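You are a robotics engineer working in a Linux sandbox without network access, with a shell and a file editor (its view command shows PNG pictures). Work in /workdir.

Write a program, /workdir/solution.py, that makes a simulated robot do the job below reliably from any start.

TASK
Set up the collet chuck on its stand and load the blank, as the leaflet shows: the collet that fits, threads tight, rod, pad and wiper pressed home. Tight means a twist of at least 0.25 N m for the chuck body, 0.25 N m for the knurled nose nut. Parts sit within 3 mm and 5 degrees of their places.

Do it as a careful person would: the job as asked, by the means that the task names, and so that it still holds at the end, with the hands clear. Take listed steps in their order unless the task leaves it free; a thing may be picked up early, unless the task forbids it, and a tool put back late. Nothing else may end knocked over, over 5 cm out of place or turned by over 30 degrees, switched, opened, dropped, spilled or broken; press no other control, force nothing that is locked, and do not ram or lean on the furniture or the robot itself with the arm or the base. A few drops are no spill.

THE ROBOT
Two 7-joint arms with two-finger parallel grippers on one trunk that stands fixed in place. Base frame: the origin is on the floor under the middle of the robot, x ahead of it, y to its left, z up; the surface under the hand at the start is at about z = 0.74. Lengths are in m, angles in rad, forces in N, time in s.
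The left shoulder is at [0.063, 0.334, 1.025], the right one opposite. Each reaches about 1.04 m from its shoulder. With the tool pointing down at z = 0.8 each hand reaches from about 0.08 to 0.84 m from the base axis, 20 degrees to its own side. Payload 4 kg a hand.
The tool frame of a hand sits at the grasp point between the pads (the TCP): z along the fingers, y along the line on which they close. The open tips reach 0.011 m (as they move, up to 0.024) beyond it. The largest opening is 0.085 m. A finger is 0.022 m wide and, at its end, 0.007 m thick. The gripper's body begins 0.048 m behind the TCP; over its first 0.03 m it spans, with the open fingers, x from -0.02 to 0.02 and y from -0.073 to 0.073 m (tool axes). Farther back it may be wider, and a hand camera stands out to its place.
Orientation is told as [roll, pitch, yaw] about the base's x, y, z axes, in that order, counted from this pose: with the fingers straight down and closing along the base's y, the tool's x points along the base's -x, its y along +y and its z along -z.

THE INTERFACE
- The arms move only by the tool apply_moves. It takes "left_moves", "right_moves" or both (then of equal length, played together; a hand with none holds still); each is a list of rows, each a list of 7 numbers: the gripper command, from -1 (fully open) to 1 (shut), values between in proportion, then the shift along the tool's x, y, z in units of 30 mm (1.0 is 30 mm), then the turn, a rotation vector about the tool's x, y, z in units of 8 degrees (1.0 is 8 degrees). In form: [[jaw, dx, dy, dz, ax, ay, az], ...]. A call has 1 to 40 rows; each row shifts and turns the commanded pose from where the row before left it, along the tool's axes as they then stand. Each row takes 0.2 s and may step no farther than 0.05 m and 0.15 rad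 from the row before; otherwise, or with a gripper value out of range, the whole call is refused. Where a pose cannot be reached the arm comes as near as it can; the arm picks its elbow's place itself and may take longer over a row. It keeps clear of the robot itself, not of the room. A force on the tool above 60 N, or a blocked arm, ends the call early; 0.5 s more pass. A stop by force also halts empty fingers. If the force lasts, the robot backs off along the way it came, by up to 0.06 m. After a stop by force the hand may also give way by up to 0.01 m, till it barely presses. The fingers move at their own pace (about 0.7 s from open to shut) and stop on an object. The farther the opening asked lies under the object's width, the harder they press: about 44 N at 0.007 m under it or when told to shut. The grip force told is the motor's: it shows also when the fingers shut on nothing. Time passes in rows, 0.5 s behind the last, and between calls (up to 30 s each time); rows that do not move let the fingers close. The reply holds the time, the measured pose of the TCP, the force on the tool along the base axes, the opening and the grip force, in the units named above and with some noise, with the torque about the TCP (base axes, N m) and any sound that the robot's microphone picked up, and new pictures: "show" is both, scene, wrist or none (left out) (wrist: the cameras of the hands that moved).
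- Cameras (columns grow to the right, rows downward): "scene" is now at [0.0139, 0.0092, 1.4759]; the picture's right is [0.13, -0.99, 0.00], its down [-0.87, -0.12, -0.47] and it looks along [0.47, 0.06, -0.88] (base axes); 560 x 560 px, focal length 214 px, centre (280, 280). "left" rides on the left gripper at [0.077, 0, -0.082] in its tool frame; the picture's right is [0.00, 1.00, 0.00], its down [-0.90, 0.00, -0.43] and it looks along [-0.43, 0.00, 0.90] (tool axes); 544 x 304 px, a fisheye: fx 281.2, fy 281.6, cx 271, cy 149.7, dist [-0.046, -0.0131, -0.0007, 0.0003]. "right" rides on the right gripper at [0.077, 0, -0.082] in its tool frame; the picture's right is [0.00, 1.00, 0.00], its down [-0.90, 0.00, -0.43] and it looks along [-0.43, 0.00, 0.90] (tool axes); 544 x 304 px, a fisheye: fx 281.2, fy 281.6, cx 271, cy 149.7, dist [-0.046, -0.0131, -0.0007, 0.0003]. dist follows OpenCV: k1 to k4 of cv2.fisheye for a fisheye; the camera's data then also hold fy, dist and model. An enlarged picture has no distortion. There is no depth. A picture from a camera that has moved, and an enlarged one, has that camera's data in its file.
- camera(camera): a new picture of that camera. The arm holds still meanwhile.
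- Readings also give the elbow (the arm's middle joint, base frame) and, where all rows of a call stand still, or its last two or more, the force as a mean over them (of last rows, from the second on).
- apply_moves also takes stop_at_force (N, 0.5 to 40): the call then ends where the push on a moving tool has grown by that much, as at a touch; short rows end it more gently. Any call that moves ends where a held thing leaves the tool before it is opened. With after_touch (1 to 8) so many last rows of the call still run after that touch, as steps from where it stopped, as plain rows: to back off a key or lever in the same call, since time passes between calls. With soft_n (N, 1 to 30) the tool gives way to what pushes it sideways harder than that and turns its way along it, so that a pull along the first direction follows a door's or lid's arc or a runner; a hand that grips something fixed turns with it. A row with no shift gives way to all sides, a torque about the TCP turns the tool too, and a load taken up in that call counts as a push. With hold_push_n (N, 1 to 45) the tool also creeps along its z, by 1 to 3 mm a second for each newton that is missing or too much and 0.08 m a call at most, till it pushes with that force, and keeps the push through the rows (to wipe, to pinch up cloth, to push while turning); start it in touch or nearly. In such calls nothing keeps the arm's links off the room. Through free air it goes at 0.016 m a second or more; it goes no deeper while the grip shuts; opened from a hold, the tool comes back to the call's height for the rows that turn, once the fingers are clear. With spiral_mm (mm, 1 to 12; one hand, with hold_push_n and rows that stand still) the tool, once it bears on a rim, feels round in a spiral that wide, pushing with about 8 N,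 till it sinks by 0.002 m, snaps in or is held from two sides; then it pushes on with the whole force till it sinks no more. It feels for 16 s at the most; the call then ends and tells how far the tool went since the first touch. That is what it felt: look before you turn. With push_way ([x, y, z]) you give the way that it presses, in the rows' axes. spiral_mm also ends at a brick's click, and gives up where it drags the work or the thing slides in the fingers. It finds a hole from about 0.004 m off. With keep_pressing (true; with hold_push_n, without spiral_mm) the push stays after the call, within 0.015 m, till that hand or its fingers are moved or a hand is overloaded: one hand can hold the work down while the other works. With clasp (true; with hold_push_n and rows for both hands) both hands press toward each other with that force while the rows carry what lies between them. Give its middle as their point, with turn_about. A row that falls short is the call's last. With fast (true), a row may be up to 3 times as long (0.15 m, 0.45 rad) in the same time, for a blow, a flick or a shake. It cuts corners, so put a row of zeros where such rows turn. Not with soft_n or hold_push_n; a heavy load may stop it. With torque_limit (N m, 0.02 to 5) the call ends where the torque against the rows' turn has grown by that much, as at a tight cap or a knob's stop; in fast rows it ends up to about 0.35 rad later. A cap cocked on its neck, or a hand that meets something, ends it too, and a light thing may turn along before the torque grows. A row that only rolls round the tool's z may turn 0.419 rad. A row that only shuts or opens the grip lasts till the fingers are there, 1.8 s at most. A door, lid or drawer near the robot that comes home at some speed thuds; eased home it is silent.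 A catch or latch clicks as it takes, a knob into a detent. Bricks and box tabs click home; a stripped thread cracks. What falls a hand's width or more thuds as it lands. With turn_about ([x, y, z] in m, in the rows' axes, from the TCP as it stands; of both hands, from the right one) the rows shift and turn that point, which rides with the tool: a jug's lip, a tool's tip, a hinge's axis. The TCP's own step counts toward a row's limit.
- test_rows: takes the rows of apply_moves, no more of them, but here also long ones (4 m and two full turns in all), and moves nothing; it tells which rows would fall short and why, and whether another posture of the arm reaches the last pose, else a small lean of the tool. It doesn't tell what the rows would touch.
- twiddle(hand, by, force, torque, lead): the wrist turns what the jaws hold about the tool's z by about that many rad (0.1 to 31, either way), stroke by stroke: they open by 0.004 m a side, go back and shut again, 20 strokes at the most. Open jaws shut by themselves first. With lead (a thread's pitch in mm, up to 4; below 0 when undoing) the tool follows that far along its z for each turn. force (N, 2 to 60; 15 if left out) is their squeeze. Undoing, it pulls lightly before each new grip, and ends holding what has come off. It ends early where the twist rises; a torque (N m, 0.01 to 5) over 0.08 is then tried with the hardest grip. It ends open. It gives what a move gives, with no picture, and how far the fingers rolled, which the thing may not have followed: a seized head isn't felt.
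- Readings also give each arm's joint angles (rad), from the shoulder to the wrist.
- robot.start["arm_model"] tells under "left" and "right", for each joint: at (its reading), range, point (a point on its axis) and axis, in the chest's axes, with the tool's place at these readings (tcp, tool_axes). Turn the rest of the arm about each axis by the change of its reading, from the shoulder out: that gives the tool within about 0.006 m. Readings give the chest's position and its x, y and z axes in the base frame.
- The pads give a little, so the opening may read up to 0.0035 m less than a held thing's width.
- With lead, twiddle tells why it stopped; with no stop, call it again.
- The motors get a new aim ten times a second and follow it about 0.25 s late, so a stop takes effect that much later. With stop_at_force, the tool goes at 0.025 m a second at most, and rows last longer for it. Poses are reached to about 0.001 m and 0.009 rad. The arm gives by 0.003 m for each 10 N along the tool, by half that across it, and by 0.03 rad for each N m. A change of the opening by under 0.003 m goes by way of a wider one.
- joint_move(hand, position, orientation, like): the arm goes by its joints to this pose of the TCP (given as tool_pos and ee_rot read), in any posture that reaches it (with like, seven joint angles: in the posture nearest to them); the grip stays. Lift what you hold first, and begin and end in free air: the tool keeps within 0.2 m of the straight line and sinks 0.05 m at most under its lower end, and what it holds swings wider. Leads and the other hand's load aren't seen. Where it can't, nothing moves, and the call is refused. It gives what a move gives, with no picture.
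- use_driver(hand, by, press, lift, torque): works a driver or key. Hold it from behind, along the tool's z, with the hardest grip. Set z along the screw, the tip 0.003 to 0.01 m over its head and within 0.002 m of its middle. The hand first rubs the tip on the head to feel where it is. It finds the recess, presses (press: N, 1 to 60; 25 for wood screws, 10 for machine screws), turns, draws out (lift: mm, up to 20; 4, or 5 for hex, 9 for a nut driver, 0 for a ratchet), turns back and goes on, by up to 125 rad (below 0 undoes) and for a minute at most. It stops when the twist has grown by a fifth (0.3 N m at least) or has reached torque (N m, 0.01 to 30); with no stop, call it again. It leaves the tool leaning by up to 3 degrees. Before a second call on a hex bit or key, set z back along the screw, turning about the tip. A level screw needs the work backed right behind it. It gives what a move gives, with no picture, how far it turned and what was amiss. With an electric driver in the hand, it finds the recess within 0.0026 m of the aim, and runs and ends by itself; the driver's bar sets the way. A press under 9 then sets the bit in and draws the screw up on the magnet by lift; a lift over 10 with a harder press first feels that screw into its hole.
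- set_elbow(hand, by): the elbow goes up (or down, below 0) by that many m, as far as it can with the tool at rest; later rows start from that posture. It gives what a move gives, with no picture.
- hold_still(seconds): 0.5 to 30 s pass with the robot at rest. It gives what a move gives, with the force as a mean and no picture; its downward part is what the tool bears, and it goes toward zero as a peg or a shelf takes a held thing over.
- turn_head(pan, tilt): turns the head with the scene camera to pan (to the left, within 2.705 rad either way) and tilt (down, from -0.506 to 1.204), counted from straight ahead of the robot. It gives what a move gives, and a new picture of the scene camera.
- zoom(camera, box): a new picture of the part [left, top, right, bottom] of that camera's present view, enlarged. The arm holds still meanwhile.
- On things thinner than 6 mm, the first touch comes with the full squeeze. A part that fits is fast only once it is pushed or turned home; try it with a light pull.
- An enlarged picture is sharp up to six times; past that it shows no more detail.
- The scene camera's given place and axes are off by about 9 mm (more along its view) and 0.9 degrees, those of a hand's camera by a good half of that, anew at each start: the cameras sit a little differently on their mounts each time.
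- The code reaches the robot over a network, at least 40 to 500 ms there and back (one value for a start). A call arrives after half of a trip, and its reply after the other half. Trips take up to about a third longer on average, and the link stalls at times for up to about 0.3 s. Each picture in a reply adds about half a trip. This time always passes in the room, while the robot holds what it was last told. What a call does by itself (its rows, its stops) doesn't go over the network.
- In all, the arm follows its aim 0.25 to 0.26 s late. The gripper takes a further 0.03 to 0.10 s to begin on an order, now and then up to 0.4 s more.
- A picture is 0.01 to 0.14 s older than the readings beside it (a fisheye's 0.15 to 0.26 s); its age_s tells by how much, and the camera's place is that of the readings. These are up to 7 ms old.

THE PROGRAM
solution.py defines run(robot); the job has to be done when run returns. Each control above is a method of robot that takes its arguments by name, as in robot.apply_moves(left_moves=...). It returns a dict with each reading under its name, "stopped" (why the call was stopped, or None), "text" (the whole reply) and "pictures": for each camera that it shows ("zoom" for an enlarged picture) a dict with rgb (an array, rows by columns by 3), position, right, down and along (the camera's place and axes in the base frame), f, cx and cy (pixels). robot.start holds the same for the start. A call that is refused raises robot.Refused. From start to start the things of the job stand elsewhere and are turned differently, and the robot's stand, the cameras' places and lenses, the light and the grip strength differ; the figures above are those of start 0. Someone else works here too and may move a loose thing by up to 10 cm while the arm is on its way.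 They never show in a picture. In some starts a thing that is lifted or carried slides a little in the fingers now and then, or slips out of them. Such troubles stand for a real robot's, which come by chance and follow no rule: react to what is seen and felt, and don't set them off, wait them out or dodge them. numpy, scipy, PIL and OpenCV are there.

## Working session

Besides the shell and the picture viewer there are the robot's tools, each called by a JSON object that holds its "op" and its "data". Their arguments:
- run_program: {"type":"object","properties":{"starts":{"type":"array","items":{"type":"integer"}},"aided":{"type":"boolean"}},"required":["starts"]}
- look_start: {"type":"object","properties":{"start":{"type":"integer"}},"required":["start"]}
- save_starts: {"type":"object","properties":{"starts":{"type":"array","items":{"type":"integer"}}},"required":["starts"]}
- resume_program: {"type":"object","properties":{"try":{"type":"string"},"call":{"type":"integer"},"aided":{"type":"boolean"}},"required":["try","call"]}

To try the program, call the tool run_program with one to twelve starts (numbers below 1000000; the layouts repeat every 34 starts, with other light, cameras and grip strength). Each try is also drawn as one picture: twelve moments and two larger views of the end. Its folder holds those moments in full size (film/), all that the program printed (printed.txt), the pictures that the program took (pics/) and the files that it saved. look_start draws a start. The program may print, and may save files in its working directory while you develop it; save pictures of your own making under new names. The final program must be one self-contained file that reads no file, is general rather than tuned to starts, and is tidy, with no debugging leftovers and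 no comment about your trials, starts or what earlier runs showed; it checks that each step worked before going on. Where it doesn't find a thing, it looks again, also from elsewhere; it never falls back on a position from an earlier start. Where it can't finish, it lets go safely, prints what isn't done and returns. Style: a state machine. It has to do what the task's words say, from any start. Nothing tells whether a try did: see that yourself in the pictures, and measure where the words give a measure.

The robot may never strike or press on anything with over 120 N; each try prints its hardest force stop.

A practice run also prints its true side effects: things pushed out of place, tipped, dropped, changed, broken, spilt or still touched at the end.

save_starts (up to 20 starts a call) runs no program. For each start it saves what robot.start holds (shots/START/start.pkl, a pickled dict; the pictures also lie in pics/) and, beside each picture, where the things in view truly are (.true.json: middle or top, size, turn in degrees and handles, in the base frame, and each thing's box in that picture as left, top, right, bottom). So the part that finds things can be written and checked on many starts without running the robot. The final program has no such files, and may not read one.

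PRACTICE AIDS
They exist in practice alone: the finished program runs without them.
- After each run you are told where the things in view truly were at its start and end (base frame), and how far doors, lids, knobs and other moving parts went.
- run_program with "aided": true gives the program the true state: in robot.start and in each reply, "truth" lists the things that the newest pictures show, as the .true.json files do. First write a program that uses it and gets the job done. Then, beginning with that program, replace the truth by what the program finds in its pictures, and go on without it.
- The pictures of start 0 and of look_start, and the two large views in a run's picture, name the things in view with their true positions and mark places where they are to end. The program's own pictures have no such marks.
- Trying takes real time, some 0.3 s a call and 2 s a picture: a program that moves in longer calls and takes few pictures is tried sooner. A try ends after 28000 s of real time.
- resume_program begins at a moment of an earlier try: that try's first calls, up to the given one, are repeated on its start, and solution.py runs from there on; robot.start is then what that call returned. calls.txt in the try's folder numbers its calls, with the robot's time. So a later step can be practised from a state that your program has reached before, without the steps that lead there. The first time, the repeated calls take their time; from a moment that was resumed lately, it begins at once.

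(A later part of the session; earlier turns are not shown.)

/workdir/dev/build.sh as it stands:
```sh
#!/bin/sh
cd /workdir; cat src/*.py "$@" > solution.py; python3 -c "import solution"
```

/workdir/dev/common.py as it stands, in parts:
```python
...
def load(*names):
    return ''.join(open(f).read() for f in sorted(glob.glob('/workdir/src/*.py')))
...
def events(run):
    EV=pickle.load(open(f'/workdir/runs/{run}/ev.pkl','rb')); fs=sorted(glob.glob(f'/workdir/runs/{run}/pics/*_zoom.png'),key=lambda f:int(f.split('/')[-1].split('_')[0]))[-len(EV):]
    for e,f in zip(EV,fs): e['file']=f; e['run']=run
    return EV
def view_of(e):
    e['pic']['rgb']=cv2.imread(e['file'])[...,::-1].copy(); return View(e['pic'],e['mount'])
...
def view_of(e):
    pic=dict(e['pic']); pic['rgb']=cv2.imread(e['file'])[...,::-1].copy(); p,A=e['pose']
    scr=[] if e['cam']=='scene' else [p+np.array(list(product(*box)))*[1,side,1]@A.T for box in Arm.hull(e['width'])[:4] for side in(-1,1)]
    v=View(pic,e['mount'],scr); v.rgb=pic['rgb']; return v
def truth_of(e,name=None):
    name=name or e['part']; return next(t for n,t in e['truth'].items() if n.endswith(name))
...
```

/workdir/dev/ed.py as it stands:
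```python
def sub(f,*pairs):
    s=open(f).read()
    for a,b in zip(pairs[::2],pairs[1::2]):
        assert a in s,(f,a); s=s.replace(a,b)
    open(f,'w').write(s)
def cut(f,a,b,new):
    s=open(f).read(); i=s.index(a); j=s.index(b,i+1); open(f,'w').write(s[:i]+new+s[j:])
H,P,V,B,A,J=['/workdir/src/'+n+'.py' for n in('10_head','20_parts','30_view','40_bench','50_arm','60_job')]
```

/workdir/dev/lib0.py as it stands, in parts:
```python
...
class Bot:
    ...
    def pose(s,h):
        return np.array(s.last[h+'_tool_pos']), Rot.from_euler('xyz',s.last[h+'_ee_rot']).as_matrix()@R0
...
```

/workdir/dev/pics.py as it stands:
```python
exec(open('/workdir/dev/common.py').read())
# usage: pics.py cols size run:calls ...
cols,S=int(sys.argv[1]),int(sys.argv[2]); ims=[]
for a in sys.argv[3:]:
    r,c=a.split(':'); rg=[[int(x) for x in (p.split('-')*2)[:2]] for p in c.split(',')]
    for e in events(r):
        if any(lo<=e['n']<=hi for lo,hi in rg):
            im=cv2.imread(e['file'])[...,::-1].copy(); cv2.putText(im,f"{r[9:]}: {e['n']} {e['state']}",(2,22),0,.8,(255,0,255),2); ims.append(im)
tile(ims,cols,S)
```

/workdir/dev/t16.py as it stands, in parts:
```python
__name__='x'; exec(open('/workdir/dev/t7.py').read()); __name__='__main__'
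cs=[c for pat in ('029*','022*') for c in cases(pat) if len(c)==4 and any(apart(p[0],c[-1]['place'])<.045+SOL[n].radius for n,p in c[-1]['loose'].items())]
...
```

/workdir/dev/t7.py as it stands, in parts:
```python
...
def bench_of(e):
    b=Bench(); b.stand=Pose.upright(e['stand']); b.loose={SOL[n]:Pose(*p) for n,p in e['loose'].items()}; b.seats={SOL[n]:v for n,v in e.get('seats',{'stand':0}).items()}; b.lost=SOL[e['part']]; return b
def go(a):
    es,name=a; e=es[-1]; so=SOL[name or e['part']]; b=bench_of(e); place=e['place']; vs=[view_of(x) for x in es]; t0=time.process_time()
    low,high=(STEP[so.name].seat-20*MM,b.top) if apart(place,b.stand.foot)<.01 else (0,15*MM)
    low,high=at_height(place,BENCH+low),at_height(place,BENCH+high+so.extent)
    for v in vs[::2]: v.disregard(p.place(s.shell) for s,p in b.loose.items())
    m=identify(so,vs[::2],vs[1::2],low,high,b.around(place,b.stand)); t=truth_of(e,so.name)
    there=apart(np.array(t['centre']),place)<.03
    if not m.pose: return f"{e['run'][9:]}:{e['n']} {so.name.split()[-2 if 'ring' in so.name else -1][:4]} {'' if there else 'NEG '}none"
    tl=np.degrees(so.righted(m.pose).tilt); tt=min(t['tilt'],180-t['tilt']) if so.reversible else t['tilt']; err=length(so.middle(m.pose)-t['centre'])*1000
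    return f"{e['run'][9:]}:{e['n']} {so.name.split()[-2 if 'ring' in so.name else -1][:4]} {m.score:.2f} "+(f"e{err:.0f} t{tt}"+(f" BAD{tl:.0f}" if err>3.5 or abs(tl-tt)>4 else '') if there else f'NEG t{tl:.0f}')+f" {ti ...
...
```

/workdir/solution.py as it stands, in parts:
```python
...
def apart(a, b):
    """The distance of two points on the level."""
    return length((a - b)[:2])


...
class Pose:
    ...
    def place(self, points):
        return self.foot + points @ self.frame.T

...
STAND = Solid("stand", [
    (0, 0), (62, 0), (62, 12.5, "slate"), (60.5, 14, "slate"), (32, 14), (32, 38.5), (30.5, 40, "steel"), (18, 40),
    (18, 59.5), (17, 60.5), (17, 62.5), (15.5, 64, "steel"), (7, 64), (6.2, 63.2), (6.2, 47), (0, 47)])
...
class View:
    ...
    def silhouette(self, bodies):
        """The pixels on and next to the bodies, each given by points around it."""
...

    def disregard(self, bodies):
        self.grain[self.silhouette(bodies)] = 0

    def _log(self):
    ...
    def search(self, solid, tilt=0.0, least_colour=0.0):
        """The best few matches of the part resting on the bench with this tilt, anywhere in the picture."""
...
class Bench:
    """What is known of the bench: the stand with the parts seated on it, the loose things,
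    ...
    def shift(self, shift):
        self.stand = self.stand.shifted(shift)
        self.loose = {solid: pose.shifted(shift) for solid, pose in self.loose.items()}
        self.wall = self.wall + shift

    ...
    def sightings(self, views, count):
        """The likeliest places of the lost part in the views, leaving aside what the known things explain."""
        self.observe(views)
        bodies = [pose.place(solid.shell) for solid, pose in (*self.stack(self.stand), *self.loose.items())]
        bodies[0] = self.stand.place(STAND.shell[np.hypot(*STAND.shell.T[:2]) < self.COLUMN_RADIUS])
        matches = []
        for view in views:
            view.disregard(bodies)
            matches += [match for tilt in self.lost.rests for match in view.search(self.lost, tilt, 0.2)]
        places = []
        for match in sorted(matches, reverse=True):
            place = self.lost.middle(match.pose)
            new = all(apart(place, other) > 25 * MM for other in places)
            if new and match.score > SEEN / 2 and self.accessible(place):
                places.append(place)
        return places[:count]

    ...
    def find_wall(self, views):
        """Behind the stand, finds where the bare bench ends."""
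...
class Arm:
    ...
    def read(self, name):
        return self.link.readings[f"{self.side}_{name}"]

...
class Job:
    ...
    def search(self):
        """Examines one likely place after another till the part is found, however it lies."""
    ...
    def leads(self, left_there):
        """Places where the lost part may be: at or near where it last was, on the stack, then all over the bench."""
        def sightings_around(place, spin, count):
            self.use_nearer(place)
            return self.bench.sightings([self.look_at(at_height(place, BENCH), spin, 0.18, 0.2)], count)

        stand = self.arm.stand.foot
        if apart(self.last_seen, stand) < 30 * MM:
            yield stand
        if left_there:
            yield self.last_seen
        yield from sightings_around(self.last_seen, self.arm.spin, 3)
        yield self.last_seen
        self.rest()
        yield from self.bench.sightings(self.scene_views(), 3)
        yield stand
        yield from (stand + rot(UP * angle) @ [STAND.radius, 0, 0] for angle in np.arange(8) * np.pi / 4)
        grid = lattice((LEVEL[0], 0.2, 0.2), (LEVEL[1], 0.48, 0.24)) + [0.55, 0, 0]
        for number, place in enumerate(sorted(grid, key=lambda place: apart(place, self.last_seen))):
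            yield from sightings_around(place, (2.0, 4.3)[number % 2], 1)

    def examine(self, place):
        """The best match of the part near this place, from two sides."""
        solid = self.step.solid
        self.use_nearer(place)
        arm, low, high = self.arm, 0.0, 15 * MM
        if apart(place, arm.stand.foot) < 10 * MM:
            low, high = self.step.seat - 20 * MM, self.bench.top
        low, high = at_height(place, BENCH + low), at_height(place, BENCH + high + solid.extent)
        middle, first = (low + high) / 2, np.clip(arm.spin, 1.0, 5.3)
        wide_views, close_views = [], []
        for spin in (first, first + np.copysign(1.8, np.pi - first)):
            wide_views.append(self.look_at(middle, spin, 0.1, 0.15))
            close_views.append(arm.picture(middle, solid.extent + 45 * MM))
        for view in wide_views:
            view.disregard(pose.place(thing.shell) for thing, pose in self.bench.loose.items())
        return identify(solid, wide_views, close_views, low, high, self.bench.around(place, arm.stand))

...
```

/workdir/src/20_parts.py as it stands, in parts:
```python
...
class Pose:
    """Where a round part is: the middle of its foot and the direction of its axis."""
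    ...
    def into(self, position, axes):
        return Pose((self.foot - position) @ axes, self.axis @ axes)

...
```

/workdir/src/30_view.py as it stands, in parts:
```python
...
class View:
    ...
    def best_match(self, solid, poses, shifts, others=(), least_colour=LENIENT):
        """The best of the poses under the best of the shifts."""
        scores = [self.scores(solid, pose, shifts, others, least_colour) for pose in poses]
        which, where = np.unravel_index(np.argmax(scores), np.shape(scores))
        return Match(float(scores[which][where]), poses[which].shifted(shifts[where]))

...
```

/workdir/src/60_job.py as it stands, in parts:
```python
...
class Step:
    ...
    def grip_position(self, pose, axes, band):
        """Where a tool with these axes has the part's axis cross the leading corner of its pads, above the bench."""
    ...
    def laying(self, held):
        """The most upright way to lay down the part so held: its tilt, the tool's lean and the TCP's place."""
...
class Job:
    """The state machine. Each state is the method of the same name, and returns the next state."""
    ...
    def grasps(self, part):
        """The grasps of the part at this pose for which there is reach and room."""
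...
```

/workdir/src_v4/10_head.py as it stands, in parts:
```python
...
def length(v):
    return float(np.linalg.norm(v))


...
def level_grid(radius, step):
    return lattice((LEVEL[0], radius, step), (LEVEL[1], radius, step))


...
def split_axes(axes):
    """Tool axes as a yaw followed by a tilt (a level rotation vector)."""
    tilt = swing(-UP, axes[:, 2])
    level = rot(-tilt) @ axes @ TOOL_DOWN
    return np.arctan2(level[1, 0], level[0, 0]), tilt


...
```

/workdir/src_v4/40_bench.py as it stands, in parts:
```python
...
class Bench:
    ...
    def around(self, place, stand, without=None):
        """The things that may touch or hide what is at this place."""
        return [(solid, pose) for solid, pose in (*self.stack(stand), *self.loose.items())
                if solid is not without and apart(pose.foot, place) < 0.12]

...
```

```bash
cd /workdir && cp -r src src_v5 && python3 - <<'EOF'
exec(open('/workdir/dev/ed.py').read())
sub(V,'''    def disregard(self, bodies):
        self.grain[self.silhouette(bodies)] = 0
''','''    def discount(self, bodies, weight):
        """Lets the edges on the bodies count only by this weight."""
        self.grain[self.silhouette(bodies)] *= weight
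''')
sub(B,'view.disregard(bodies)','view.discount(bodies, 0)')
sub(J,'view.disregard(pose.place(thing.shell) for thing, pose in self.bench.loose.items())',
 'view.discount([pose.place(thing.shell) for thing, pose in self.bench.loose.items()], 0.5)',
'''        yield stand
        yield from (stand + rot''','''        yield stand
        yield from [pose.foot for pose in self.bench.loose.values() if apart(pose.foot, self.last_seen) < 0.16]
        yield from (stand + rot''',
'"""Places where the lost part may be: at or near where it last was, on the stack, then all over the bench."""',
'"""Places where the lost part may be: near where it last was, on the things there, or anywhere on the bench."""')
sub('/workdir/dev/t7.py','v.disregard(p.place(s.shell) for s,p in b.loose.items())','v.discount([p.place(s.shell) for s,p in b.loose.items()],.5)')
EOF
dev/build.sh; awk 'length>120' solution.py; cat dev/t9.py | head -40
cat > dev/t17.py <<'EOF'
__name__='x'; exec(open('/workdir/dev/t7.py').read()); __name__='__main__'
EV=events('029_start57'); vs=[view_of(e) for e in EV[:8]]
b=Bench(); b.stand=max(m for v in vs for m in v.search(STAND)).pose; b.find_wall(vs)
e=next(e for e in EV if e['n']==524); b.shift(e['stand']-b.stand.foot)
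print(e['truth']['chuck leaflet']); 
for y in np.unique(b.wall[:,1])[::3]:
    w=b.wall[b.wall[:,1]==y]; print(round(y*1000),round(w[0,0]*1000),round(w[-1,2]*1000-740),end=' | ')
EOF
OMP_NUM_THREADS=1 python3 dev/t17.py; OMP_NUM_THREADS=1 python3 dev/pics.py 4 380 029_start57:9-10,520,523
```

```text
exec(open('/workdir/dev/common.py').read())
from multiprocessing import Pool
from collections import Counter
cv2.setNumThreads(1)
class R:
    class Refused(Exception): pass
def setup(n):
    try: return pickle.load(open(f'/tmp/bench{n}.pkl','rb'))
    except Exception: pass
    EV=events(f'011_start{n}') if n!=4 else events('008_start4')
    T=EV[-1]['truth']; T0={}
    for e in EV[:14]: T0.update(e['truth'])
    b=Bench(); b.stand=true_pose(T0,'stand'); b.find_wall([view_of(e) for e in EV[:8]])
    d=dict(stand=b.stand.foot,wall=b.wall,loose={BY[k].name:np.array(t['centre']) for k,t in T0.items() if k in BY})
    pickle.dump(d,open(f'/tmp/bench{n}.pkl','wb')); return d
def job_of(n,k):
    d=setup(n); r=R(); r.start=pickle.load(open(f'/workdir/shots/{n}/start.pkl','rb')); j=Job(r); b=j.bench
    b.stand=Pose.upright(d['stand']); b.wall=d['wall']; b.loose={SOL[s]:Pose.upright(p) for s,p in d['loose'].items()}
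    for a in j.arms: a.stand=b.stand
    for s in STEPS[:k]: b.seats[s.solid]=s.seat; b.loose.pop(s.solid,None)
    j.step=STEPS[k]; return j
def case(a):
    n,k,seed=a; rng=np.random.default_rng(a); j=job_of(n,k); b=j.bench; so=j.step.solid; home=b.loose.pop(so).foot
    while 1:
        p=home+(b.stand.foot-home)*min(1,rng.uniform(0,1.3))+rng.normal(0,.04,3)
        tilt=rng.choice(so.rests,p=[.2,.8] if len(so.rests)==2 else [.3,.35,.35]); ps=so.resting(p,tilt); pose=ps[rng.integers(len(ps))]
        if KDTree(b.obstacles()[:,:2]).query(pose.place(so.shell)[:,:2])[0].min()>.001 and apart(p,b.stand.foot)>.065 and so.has_room(pose,b.around(p,b.stand)): break
    b.loose[so]=pose; path=[]; p0=pose
    try:
        for it in range(5):
            g=j.plan_grasp(); j.arm=g.arm; pos=j.step.grip_position(g.part,g.axes,g.band); j.held=g.part.into(pos,g.axes); del b.loose[so]
            j.link.readings=dict(j.link.readings); j.link.readings[g.arm.side+'_tool_pos']=pos
            path.append(f"{'e' if by_the_ends(j.held) else 's' if g.band is not j.step.band else 'g'}{(g.opening-g.band.width)*1000:.0f}")
            if j.held_straight() and j.assembles(g.arm): return so.name,round(np.degrees(tilt)),'ok',path,a,so.middle(p0)-b.stand.foot
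            b.loose[so]=so.righted(j.held.out_of(*j.plan_spot())); j.held=None
        return so.name,round(np.degrees(tilt)),'loop',path,a,so.middle(p0)-b.stand.foot
    except Trouble as t: return so.name,round(np.degrees(tilt)),str(t)[:14],path,a,so.middle(p0)-b.stand.foot
if __name__=='__main__':
    L=[1,2,3,5,6,7,8,9,10,11,12]
    for n in L: setup(n)
{'name': 'chuck leaflet', 'centre': [0.901, 0.1, 0.873], 'size': [0.42, 0.193, 0.265], 'yaw': -83.0, 'tilt': 0, 'foot_top_z': [0.74, 1.005]}
-696 746 105 | -666 746 105 | -636 746 105 | -606 746 105 | -576 746 105 | -486 1026 105 | -456 966 105 | -426 936 105 | -396 936 105 | -366 936 105 | -336 941 105 | -306 961 105 | -276 916 105 | -246 906 105 | -216 906 105 | -186 906 105 | -156 916 105 | -126 876 270 | -96 836 270 | -66 831 270 | -36 831 270 | -6 826 270 | 24 821 270 | 54 821 270 | 84 816 270 | 114 811 270 | 144 806 270 | 174 801 270 | 204 801 270 | 234 796 270 | 264 796 270 | 294 796 270 | 324 881 270 | 354 921 270 | 384 926 105 | 414 926 105 | 444 926 105 | 474 931 105 | 504 956 105 | 534 901 105 | 564 896 105 | 594 896 105 | 624 896 105 | 654 911 105 | 684 956 105 | 
```

View /workdir/pics/m1.png

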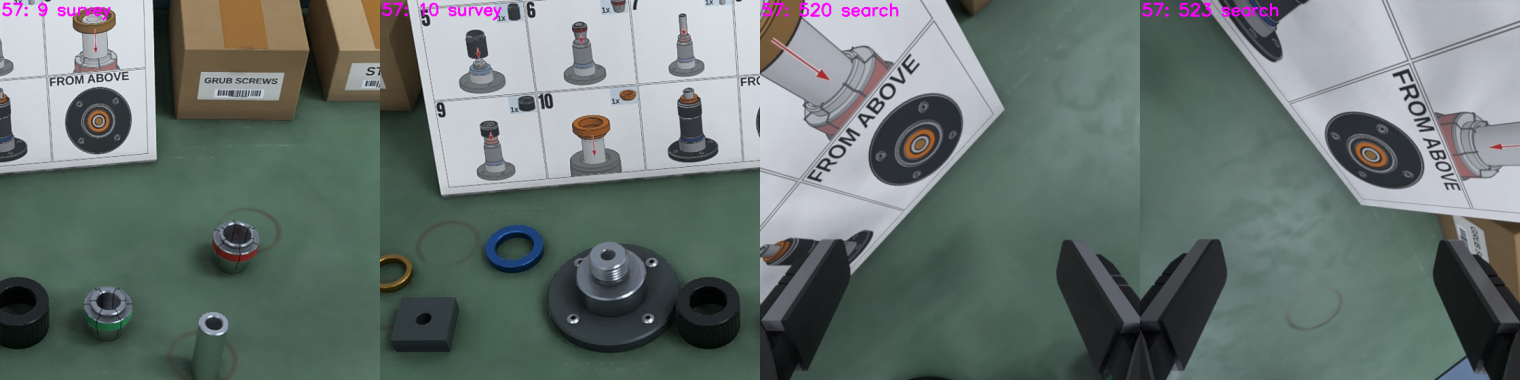

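```bash
cd /workdir && cat > dev/t18.py <<'EOF'
__name__='x'; exec(open('/workdir/dev/t7.py').read()); __name__='__main__'
class R:
    class Refused(Exception): pass
for run,n,ax in (('029_start57',502,250),('029_start56',58,None)):
    e=next(e for e in events(run) if e['n']==n); r=R(); r.start=pickle.load(open('/workdir/shots/1/start.pkl','rb')); j=Job(r); j.bench=b=bench_of(e); so=b.lost; b.lost=None
    for a in j.arms: a.stand=b.stand
    j.step=STEP[so.name]; t=truth_of(e); c=np.array(t['centre']); tl=np.radians(t['tilt'])
    v=view_of(next(x for x in events(run) if x['n']==(52 if ax is None else n)))
    ps=[Pose(c-a*so.height/2,a) for a in (np.array([np.cos(y)*np.sin(tl),np.sin(y)*np.sin(tl),np.cos(tl)]) for y in np.radians(np.arange(0,360,3)))]
    m=v.best_match(so,ps,level_grid(.002,.0005)); print(m,[(s.name,p.foot*1000) for s,p in b.around(c,b.stand)][-3:])
    b.loose[so]=m.pose; gs=sorted(j.grasps(m.pose)); print(len(gs))
    for g in gs[:3]:
        pos=j.step.grip_position(g.part,g.axes,g.band); print(g.cost,g.arm.side,g.band.width,g.opening,pos*1000,length(split_axes(g.axes)[1]),j.step.laying(g.part.into(pos,g.axes))[:2])
EOF
OMP_NUM_THREADS=1 python3 dev/t18.py
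```

```text
Match(score=0.5602738342041349, pose=Pose(foot=array([0.63, 0.08, 0.78]), axis=array([-0.33, -0.87,  0.36]))) [('red band collet', array([645.56, 110.21, 828.  ])), ('knurled nose nut', array([614.12,  21.63, 740.  ])), ('green band collet', array([611.06, -60.18, 740.  ]))]
313
7.915307891819346 left 0.025 0.04044545354595877 [615.03  31.33 810.31] 0.13348085708121046 (np.float64(0.0), np.float64(-1.0707963267938738))
8.215906056020808 left 0.025 0.04044545354595877 [615.03  31.33 810.31] 0.13348085708121046 (np.float64(0.0), np.float64(1.0707963267938738))
8.225973853683687 left 0.025 0.03904387602734773 [614.35  29.58 809.53] 0.23348085708120436 (np.float64(0.0), np.float64(-0.9707963267938737))
Match(score=0.5007901166473114, pose=Pose(foot=array([0.6 , 0.23, 0.75]), axis=array([-0.  , -0.95,  0.31]))) [('bronze thrust ring', array([603.79, 213.04, 740.  ])), ('stop rod holder', array([609.38, 280.1 , 740.  ])), ('red band collet', array([690.41, 191.09, 740.  ]))]
116
12.522752341737402 left 0.012 0.021250065874238656 [595.95 178.72 774.35] 0.6655457850444406 (np.float64(0.0), np.float64(-0.6707963267939602))
12.784380907621086 left 0.012 0.021250065874238656 [595.95 178.72 774.35] 0.6655457850444406 (np.float64(0.0), np.float64(0.6707963267939602))
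13.009810285133137 right 0.012 0.021250065874238656 [595.95 178.72 774.35] 0.6655457850444406 (np.float64(0.0), np.float64(-0.6707963267939602))
```

```bash
cd /workdir && cat dev/res.py; grep -n -A6 "== DROP" runs/029_start56/log.txt | cut -c1-150; grep -n -A7 "== DROP sleeve" runs/029_start57/log.txt | cut -c1-150; dev/build.sh dev/logger.py
```

```text
_run=run
def run(robot):
    global STEPS
    STEPS=STEPS[:2]
    robot.start['pictures']={c:robot.camera(camera=c)['pictures'][c] for c in ('left','right','scene')}
    j=Job(robot)
    for a in j.arms:
        a.opening=a.read('width'); a.rise(1.04-a.position[2])
    robot.start.update({k:v for k,v in j.link.readings.items() if k!='pictures'})
    _run(robot)
43:== DROP stop rod 17
44-  #40 82.8 l apply31 p [638.2 126.3 132.6] spin 3.9 lean 0.037 F [0.2 0.3 0.3] w 11.9 J [-0.1  1.  -1.   1.1  0.8  1.3  0.3]
45-      MOVED bronze thrust ring [0.611, 0.201, 0.744] [0.604, 0.213, 0.744] 0
46-      MOVED stop rod [0.638, 0.126, 0.846] [0.601, 0.205, 0.752] 72
47-  #41 83.9 l apply1 p [638.1 126.1 132.8] spin 3.9 lean 0.037 F [-0.4 -0.2 -0.6] w 41.6
48-== RECOVER stop rod (call 42) cpu 19
49-  #43 86.2 l apply1 p [638.1 126.1 132.7] spin 3.9 lean 0.037 F [-0.2  0.  -0.5] w 41.6
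597:== DROP sleeve blank 59
598-  #484 1133.0 l apply33 p [626.2  55.1 211.4] spin 1.6 lean 0.011 F [ 0.3  0.2 -0.3] w 24.8 J [ 0.6  0.9  0.4  0.8 -0.3  1.5 -1.4]
599-      MOVED slim sleeve blank [0.626, 0.055, 0.923] [0.622, 0.05, 0.788] 69
600-  #485 1134.4 l apply1 p [626.2  55.  211.6] spin 1.6 lean 0.011 F [ 0.3 -0.2  0.6] w 55.5 heard: thud
601-== RECOVER sleeve blank (call 486) cpu 283
602-  #487 1137.1 l apply1 p [626.2  55.  211.5] spin 1.6 lean 0.011 F [ 0.2  0.6 -0.7] w 55.5
603-  #488 1138.9 l apply5 p [625.9  54.3 261.2] spin 1.6 lean 0.011 F [ 0.4 -0.1 -0.1] w 55.5
604-== SEARCH sleeve blank (call 488) cpu 283
```

```bash
cd /workdir && dev/build.sh dev/logger.py dev/ha.py
```

```text
(no output)
```

{"op": "run_program", "data": {"starts": [56,57,58,61,64,67,80,81], "aided": true}}

```text
start 56: the program ran to its end; ended at 1806 s after 793 calls; force stops 0; side effects: none; picture: runs/030_start56/film.png
truly, at the start (base frame, m): blue spacer ring middle [0.474, 0.176, 0.745], turned -109.0 degrees; red band collet middle [0.69, 0.19, 0.761], turned -3.0 degrees; slim sleeve blank middle [0.671, -0.051, 0.775], turned 72.0 degrees; bronze thrust ring middle [0.611, 0.201, 0.744], turned -162.0 degrees; stop rod middle [0.525, 0.416, 0.762], turned 167.0 degrees; brass stop pad middle [0.726, 0.134, 0.747], turned -74.0 degrees; chuck body middle [0.604, 0.548, 0.771], turned 100.0 degrees; knurled nose nut middle [0.678, -0.154, 0.758], turned -70.0 degrees; orange wiper ring middle [0.752, -0.008, 0.747], turned 62.0 degrees; stop rod holder middle [0.61, 0.28, 0.749], turned -90.0 degrees; green band collet middle [0.61, -0.06, 0.761], turned -90.0 degrees
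truly, at the end (base frame, m): blue spacer ring middle [0.644, 0.11, 0.785], turned -109.0 degrees; red band collet middle [0.645, 0.111, 0.848], turned -11.0 degrees; slim sleeve blank middle [0.645, 0.11, 0.871], turned 81.0 degrees; bronze thrust ring middle [0.645, 0.111, 0.868], turned -122.0 degrees; stop rod middle [0.645, 0.11, 0.81], turned 104.0 degrees; brass stop pad middle [0.645, 0.11, 0.829], turned -74.0 degrees; chuck body middle [0.645, 0.11, 0.821], turned -107.0 degrees; knurled nose nut middle [0.645, 0.11, 0.861], turned -43.0 degrees; orange wiper ring middle [0.645, 0.11, 0.881], turned 144.0 degrees
INSPECT: the stop rod has left the fingers
ALIGN: stopped in row 14 (left hand): the held thing left the tool; the commanded pose is now the measured one
SET_DOWN: stopped in row 8 (left hand): the held thing left the tool; the commanded pose is now the measured one
SET_DOWN: stopped in row 7 (left hand): the held thing left the tool; the commanded pose is now the measured one
ALIGN: stopped in row 9 (left hand): the held thing left the tool; the commanded pose is now the measured one
SET_DOWN: stopped in row 1 (left hand): the held thing left the tool; the commanded pose is now the measured one
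ALIGN: stopped in row 16 (left hand): the held thing left the tool; the commanded pose is now the measured one
PICK: the knurled nose nut is not where it was
The chuck is set up and the blank is loaded.

start 57: the program ran to its end; ended at 1272 s after 560 calls; force stops 0; side effects: none; picture: runs/030_start57/film.png
truly, at the start (base frame, m): blue spacer ring middle [0.707, 0.212, 0.745], turned -87.0 degrees; red band collet middle [0.69, -0.183, 0.761], turned 2.0 degrees; slim sleeve blank middle [0.561, -0.145, 0.775], turned -147.0 degrees; bronze thrust ring middle [0.676, 0.328, 0.744], turned 173.0 degrees; stop rod middle [0.773, 0.459, 0.762], turned -157.0 degrees; brass stop pad middle [0.533, 0.114, 0.747], turned -50.0 degrees; chuck body middle [0.516, 0.455, 0.771], turned 66.0 degrees; knurled nose nut middle [0.616, 0.021, 0.758], turned 102.0 degrees; orange wiper ring middle [0.466, -0.002, 0.747], turned -7.0 degrees; stop rod holder middle [0.61, 0.28, 0.749], turned -90.0 degrees
truly, at the end (base frame, m): blue spacer ring middle [0.644, 0.11, 0.785], turned -96.0 degrees; red band collet middle [0.645, 0.111, 0.848], turned 5.0 degrees; slim sleeve blank middle [0.644, 0.111, 0.871], turned -125.0 degrees; bronze thrust ring middle [0.644, 0.111, 0.868], turned 140.0 degrees; stop rod middle [0.645, 0.11, 0.81], turned 171.0 degrees; brass stop pad middle [0.645, 0.11, 0.829], turned -40.0 degrees; chuck body middle [0.645, 0.11, 0.821], turned 22.0 degrees; knurled nose nut middle [0.645, 0.11, 0.861], turned 94.0 degrees; orange wiper ring middle [0.645, 0.11, 0.881], turned -13.0 degrees
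ALIGN: stopped in row 8 (left hand): the held thing left the tool; the commanded pose is now the measured one
ALIGN: stopped in row 10 (left hand): the held thing left the tool; the commanded pose is now the measured one
SET_DOWN: stopped in row 8 (left hand): the held thing left the tool; the commanded pose is now the measured one
ALIGN: stopped in row 16 (left hand): the held thing left the tool; the commanded pose is now the measured one
PICK: the bronze thrust ring is not where it was
The chuck is set up and the blank is loaded.

start 58: the program ran to its end; ended at 1640 s after 602 calls; force stops 0; side effects: none; picture: runs/030_start58/film.png
truly, at the start (base frame, m): blue spacer ring middle [0.684, 0.377, 0.745], turned -106.0 degrees; red band collet middle [0.425, -0.239, 0.761], turned -1.0 degrees; slim sleeve blank middle [0.517, -0.005, 0.775], turned 26.0 degrees; bronze thrust ring middle [0.415, 0.055, 0.744], turned 170.0 degrees; stop rod middle [0.574, -0.026, 0.762], turned 152.0 degrees; brass stop pad middle [0.459, 0.119, 0.747], turned 95.0 degrees; chuck body middle [0.59, 0.5, 0.771], turned 104.0 degrees; knurled nose nut middle [0.687, -0.158, 0.758], turned -157.0 degrees; orange wiper ring middle [0.673, 0.166, 0.747], turned -84.0 degrees; stop rod holder middle [0.56, 0.23, 0.749], turned -90.0 degrees; green band collet middle [0.56, -0.11, 0.761], turned -90.0 degrees
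truly, at the end (base frame, m): blue spacer ring middle [0.595, 0.06, 0.785], turned -137.0 degrees; red band collet middle [0.595, 0.06, 0.848], turned 21.0 degrees; slim sleeve blank middle [0.371, 1.056, 0.752], turned -64.0 degrees; bronze thrust ring middle [0.415, 0.055, 0.744], turned 170.0 degrees; stop rod middle [0.595, 0.06, 0.81], turned 69.0 degrees; brass stop pad middle [0.595, 0.06, 0.829], turned -114.0 degrees; chuck body middle [0.595, 0.06, 0.821], turned 51.0 degrees; knurled nose nut middle [0.687, -0.158, 0.758], turned -157.0 degrees; orange wiper ring middle [0.672, 0.215, 0.747], turned -50.0 degrees
SEARCH: the sleeve blank is not to be found
Not done: sleeve blank, bronze thrust ring, knurled nose nut, orange wiper ring.

start 61: the program ran to its end; ended at 252 s after 146 calls; force stops 0; side effects: none; picture: runs/030_start61/film.png
truly, at the start (base frame, m): blue spacer ring middle [0.491, -0.014, 0.745], turned 74.0 degrees; red band collet middle [0.474, -0.195, 0.761], turned 124.0 degrees; slim sleeve blank middle [0.578, -0.216, 0.775], turned 37.0 degrees; bronze thrust ring middle [0.675, 0.107, 0.744], turned 49.0 degrees; stop rod middle [0.677, 0.015, 0.762], turned -12.0 degrees; brass stop pad middle [0.447, 0.279, 0.747], turned -30.0 degrees; chuck body middle [0.514, 0.266, 0.771], turned -3.0 degrees; knurled nose nut middle [0.525, 0.091, 0.758], turned -28.0 degrees; orange wiper ring middle [0.654, -0.202, 0.747], turned -156.0 degrees; green band collet middle [0.56, -0.16, 0.761], turned -90.0 degrees; stop rod holder middle [0.56, 0.18, 0.749], turned -90.0 degrees; chuck leaflet middle [0.853, 0.008, 0.873], turned -92.0 degrees
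truly, at the end (base frame, m): blue spacer ring middle [0.491, -0.014, 0.745], turned 74.0 degrees; red band collet middle [0.474, -0.195, 0.761], turned 124.0 degrees; slim sleeve blank middle [0.578, -0.216, 0.775], turned 37.0 degrees; bronze thrust ring middle [0.675, 0.107, 0.744], turned 49.0 degrees; stop rod middle [0.595, 0.01, 0.81], turned -16.0 degrees; brass stop pad middle [0.563, 0.075, 0.747], turned -34.0 degrees; chuck body middle [0.514, 0.266, 0.771], turned -3.0 degrees; knurled nose nut middle [0.525, 0.091, 0.758], turned -28.0 degrees; orange wiper ring middle [0.654, -0.202, 0.747], turned -156.0 degrees
PICK: no hand gets at the brass stop pad
PICK: no hand gets at the brass stop pad
PICK: no hand gets at the brass stop pad
PICK: no hand gets at the brass stop pad
PICK: no hand gets at the brass stop pad
PICK: no hand gets at the brass stop pad
PICK: no hand gets at the brass stop pad
PICK: no hand gets at the brass stop pad
PICK: no hand gets at the brass stop pad
Not done: brass stop pad, blue spacer ring, chuck body, red band collet, sleeve blank, bronze thrust ring, knurled nose nut, orange wiper ring.

start 64: the program ran to its end; ended at 1388 s after 513 calls; force stops 0; side effects: none; picture: runs/030_start64/film.png
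truly, at the start (base frame, m): blue spacer ring middle [0.689, 0.286, 0.745], turned -148.0 degrees; red band collet middle [0.664, -0.129, 0.761], turned -86.0 degrees; slim sleeve blank middle [0.424, 0.055, 0.775], turned 167.0 degrees; bronze thrust ring middle [0.401, 0.341, 0.744], turned 99.0 degrees; stop rod middle [0.642, 0.416, 0.762], turned 148.0 degrees; brass stop pad middle [0.507, 0.153, 0.747], turned -43.0 degrees; chuck body middle [0.438, 0.182, 0.771], turned -11.0 degrees; knurled nose nut middle [0.539, 0.014, 0.758], turned -93.0 degrees; orange wiper ring middle [0.717, 0.049, 0.747], turned -140.0 degrees; green band collet middle [0.56, -0.06, 0.761], turned -90.0 degrees; stop rod holder middle [0.56, 0.28, 0.749], turned -90.0 degrees
truly, at the end (base frame, m): blue spacer ring middle [0.595, 0.11, 0.785], turned 56.0 degrees; red band collet middle [0.595, 0.11, 0.848], turned -54.0 degrees; slim sleeve blank middle [0.595, 0.11, 0.871], turned -178.0 degrees; bronze thrust ring middle [0.595, 0.11, 0.868], turned 152.0 degrees; stop rod middle [0.595, 0.11, 0.81], turned 117.0 degrees; brass stop pad middle [0.595, 0.11, 0.829], turned -53.0 degrees; chuck body middle [0.595, 0.11, 0.821], turned -85.0 degrees; knurled nose nut middle [0.595, 0.11, 0.861], turned -99.0 degrees; orange wiper ring middle [0.595, 0.11, 0.881], turned -58.0 degrees
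The chuck is set up and the blank is loaded.

start 67: the program ran to its end; ended at 1041 s after 404 calls; force stops 0; side effects: none; picture: runs/030_start67/film.png
truly, at the start (base frame, m): blue spacer ring middle [0.597, 0.512, 0.745], turned -160.0 degrees; red band collet middle [0.618, -0.193, 0.761], turned -84.0 degrees; slim sleeve blank middle [0.484, -0.226, 0.775], turned 148.0 degrees; bronze thrust ring middle [0.43, 0.319, 0.744], turned -177.0 degrees; stop rod middle [0.749, 0.04, 0.762], turned 92.0 degrees; brass stop pad middle [0.713, 0.197, 0.747], turned -70.0 degrees; chuck body middle [0.572, 0.125, 0.771], turned -140.0 degrees; knurled nose nut middle [0.476, 0.039, 0.758], turned -119.0 degrees; orange wiper ring middle [0.644, -0.033, 0.747], turned -91.0 degrees; green band collet middle [0.61, -0.11, 0.761], turned -90.0 degrees; stop rod holder middle [0.61, 0.23, 0.749], turned -90.0 degrees
truly, at the end (base frame, m): blue spacer ring middle [0.645, 0.06, 0.785], turned 158.0 degrees; red band collet middle [0.646, 0.06, 0.848], turned -46.0 degrees; slim sleeve blank middle [0.646, 0.06, 0.871], turned 176.0 degrees; bronze thrust ring middle [0.646, 0.06, 0.868], turned 160.0 degrees; stop rod middle [0.645, 0.06, 0.81], turned 121.0 degrees; brass stop pad middle [0.645, 0.06, 0.829], turned -92.0 degrees; chuck body middle [0.645, 0.06, 0.821], turned -152.0 degrees; knurled nose nut middle [0.645, 0.06, 0.861], turned -126.0 degrees; orange wiper ring middle [0.645, 0.06, 0.881], turned -61.0 degrees
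The chuck is set up and the blank is loaded.

start 80: the program ran to its end; ended at 1113 s after 492 calls; force stops 0; side effects: none; picture: runs/030_start80/film.png
truly, at the start (base frame, m): blue spacer ring middle [0.654, 0.235, 0.745], turned 76.0 degrees; red band collet middle [0.558, -0.268, 0.761], turned -132.0 degrees; slim sleeve blank middle [0.67, -0.335, 0.775], turned -129.0 degrees; bronze thrust ring middle [0.72, 0.371, 0.744], turned -135.0 degrees; stop rod middle [0.526, 0.041, 0.762], turned -98.0 degrees; brass stop pad middle [0.522, 0.098, 0.747], turned 135.0 degrees; chuck body middle [0.801, 0.305, 0.771], turned -160.0 degrees; knurled nose nut middle [0.644, -0.111, 0.758], turned 20.0 degrees; orange wiper ring middle [0.442, -0.021, 0.747], turned 60.0 degrees; green band collet middle [0.56, -0.16, 0.761], turned -90.0 degrees; stop rod holder middle [0.56, 0.18, 0.749], turned -90.0 degrees; chuck leaflet middle [0.839, -0.005, 0.873], turned -82.0 degrees
truly, at the end (base frame, m): blue spacer ring middle [0.595, 0.01, 0.785], turned 58.0 degrees; red band collet middle [0.595, 0.011, 0.848], turned -71.0 degrees; slim sleeve blank middle [0.595, 0.011, 0.871], turned -96.0 degrees; bronze thrust ring middle [0.595, 0.011, 0.868], turned -172.0 degrees; stop rod middle [0.595, 0.01, 0.81], turned -97.0 degrees; brass stop pad middle [0.595, 0.01, 0.829], turned 114.0 degrees; chuck body middle [0.595, 0.01, 0.821], turned 163.0 degrees; knurled nose nut middle [0.595, 0.01, 0.861], turned 13.0 degrees; orange wiper ring middle [0.595, 0.01, 0.881], turned 101.0 degrees
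ALIGN: stopped in row 13 (left hand): the held thing left the tool; the commanded pose is now the measured one
ALIGN: stopped in row 35 (left hand): the held thing left the tool; the commanded pose is now the measured one
The chuck is set up and the blank is loaded.

start 81: the program ran to its end; ended at 1213 s after 559 calls; force stops 0; side effects: none; picture: runs/030_start81/film.png
truly, at the start (base frame, m): blue spacer ring middle [0.755, 0.239, 0.745], turned -165.0 degrees; red band collet middle [0.547, -0.023, 0.761], turned -177.0 degrees; slim sleeve blank middle [0.603, -0.132, 0.775], turned -65.0 degrees; bronze thrust ring middle [0.498, 0.304, 0.744], turned -164.0 degrees; stop rod middle [0.627, 0.421, 0.762], turned 115.0 degrees; brass stop pad middle [0.727, -0.03, 0.747], turned 172.0 degrees; chuck body middle [0.724, 0.128, 0.771], turned 166.0 degrees; knurled nose nut middle [0.725, -0.319, 0.758], turned 34.0 degrees; orange wiper ring middle [0.598, -0.357, 0.747], turned 30.0 degrees; green band collet middle [0.61, -0.21, 0.761], turned -90.0 degrees; stop rod holder middle [0.61, 0.13, 0.749], turned -90.0 degrees
truly, at the end (base frame, m): blue spacer ring middle [0.645, -0.039, 0.785], turned 170.0 degrees; red band collet middle [0.645, -0.04, 0.848], turned 177.0 degrees; slim sleeve blank middle [0.645, -0.039, 0.871], turned -58.0 degrees; bronze thrust ring middle [0.645, -0.039, 0.868], turned 142.0 degrees; stop rod middle [0.645, -0.04, 0.81], turned 73.0 degrees; brass stop pad middle [0.645, -0.04, 0.829], turned -164.0 degrees; chuck body middle [0.645, -0.04, 0.821], turned 143.0 degrees; knurled nose nut middle [0.645, -0.04, 0.861], turned 38.0 degrees; orange wiper ring middle [0.645, -0.04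, 0.881], turned 105.0 degrees
The chuck is set up and the blank is loaded.
```

```bash
cd /workdir && dev/build.sh; ls runs/030_start58/pics | head -20; python3 - <<'EOF'
import cv2,glob,numpy as np
ims=[cv2.imread(sorted(glob.glob(f'/workdir/runs/{r}/pics/*scene.png'))[0]) for r in ('030_start58','029_start65','030_start61','030_start81','030_start56','030_start80')]
cv2.imwrite('/workdir/pics/m1.png',np.vstack([np.hstack(ims[:3]),np.hstack(ims[3:])]))
EOF
grep -E "DROP|examine|TROUBLE|MOVED" runs/030_start58/log.txt | cut -c1-170 | grep -A12 "DROP sleeve"
```

```text
000_left.json
000_left.png
000_right.json
000_right.png
000_scene.json
000_scene.png
004_scene.json
004_scene.png
005_zoom.json
005_zoom.png
006_zoom.json
006_zoom.png
007_zoom.json
007_zoom.png
008_zoom.json
008_zoom.png
009_zoom.json
009_zoom.png
010_zoom.json
010_zoom.png
== DROP sleeve blank 6
      MOVED slim sleeve blank [0.59, 0.057, 0.924] [0.746, 0.246, 0.772] 131
      MOVED orange wiper ring [0.673, 0.166, 0.747] [0.672, 0.215, 0.747] 0
      MOVED slim sleeve blank [0.746, 0.246, 0.772] [0.545, 0.685, 0.753] 90
      MOVED slim sleeve blank [0.545, 0.685, 0.753] [0.467, 0.853, 0.753] 90
      MOVED slim sleeve blank [0.467, 0.853, 0.753] [0.385, 1.025, 0.752] 90
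      MOVED slim sleeve blank [0.385, 1.025, 0.752] [0.371, 1.056, 0.752] 90
    @444 examine [595.1  60. ] 0.15 [611.6  40.5 165.5] tilt 8.9 | T [ 371. 1056.   12.] tilt 90 yaw -64.0 cpu 20
    @452 examine [617.7  44.9] 0.17 [642.1  55.2  29.4] tilt 80.4 | T [ 371. 1056.   12.] tilt 90 yaw -64.0 cpu 12
    @458 examine [586.3  34.2] 0.11 [559.4  36.9  45.8] tilt 49.1 | T [ 371. 1056.   12.] tilt 90 yaw -64.0 cpu 11
    @474 examine [572.4  87.2] 0.1 [551.7  68.7  33.1] tilt 82.9 | T [ 371. 1056.   12.] tilt 90 yaw -64.0 cpu 11
    @481 examine [753.5 -94.3] 0.21 [780.6 -89.   33.1] tilt 85.6 | T [ 371. 1056.   12.] tilt 90 yaw -64.0 cpu 13
    @487 examine [657.1  60. ] 0.14 [632.   80.6  55.8] tilt 43.6 | T [ 371. 1056.   12.] tilt 90 yaw -64.0 cpu 13
```

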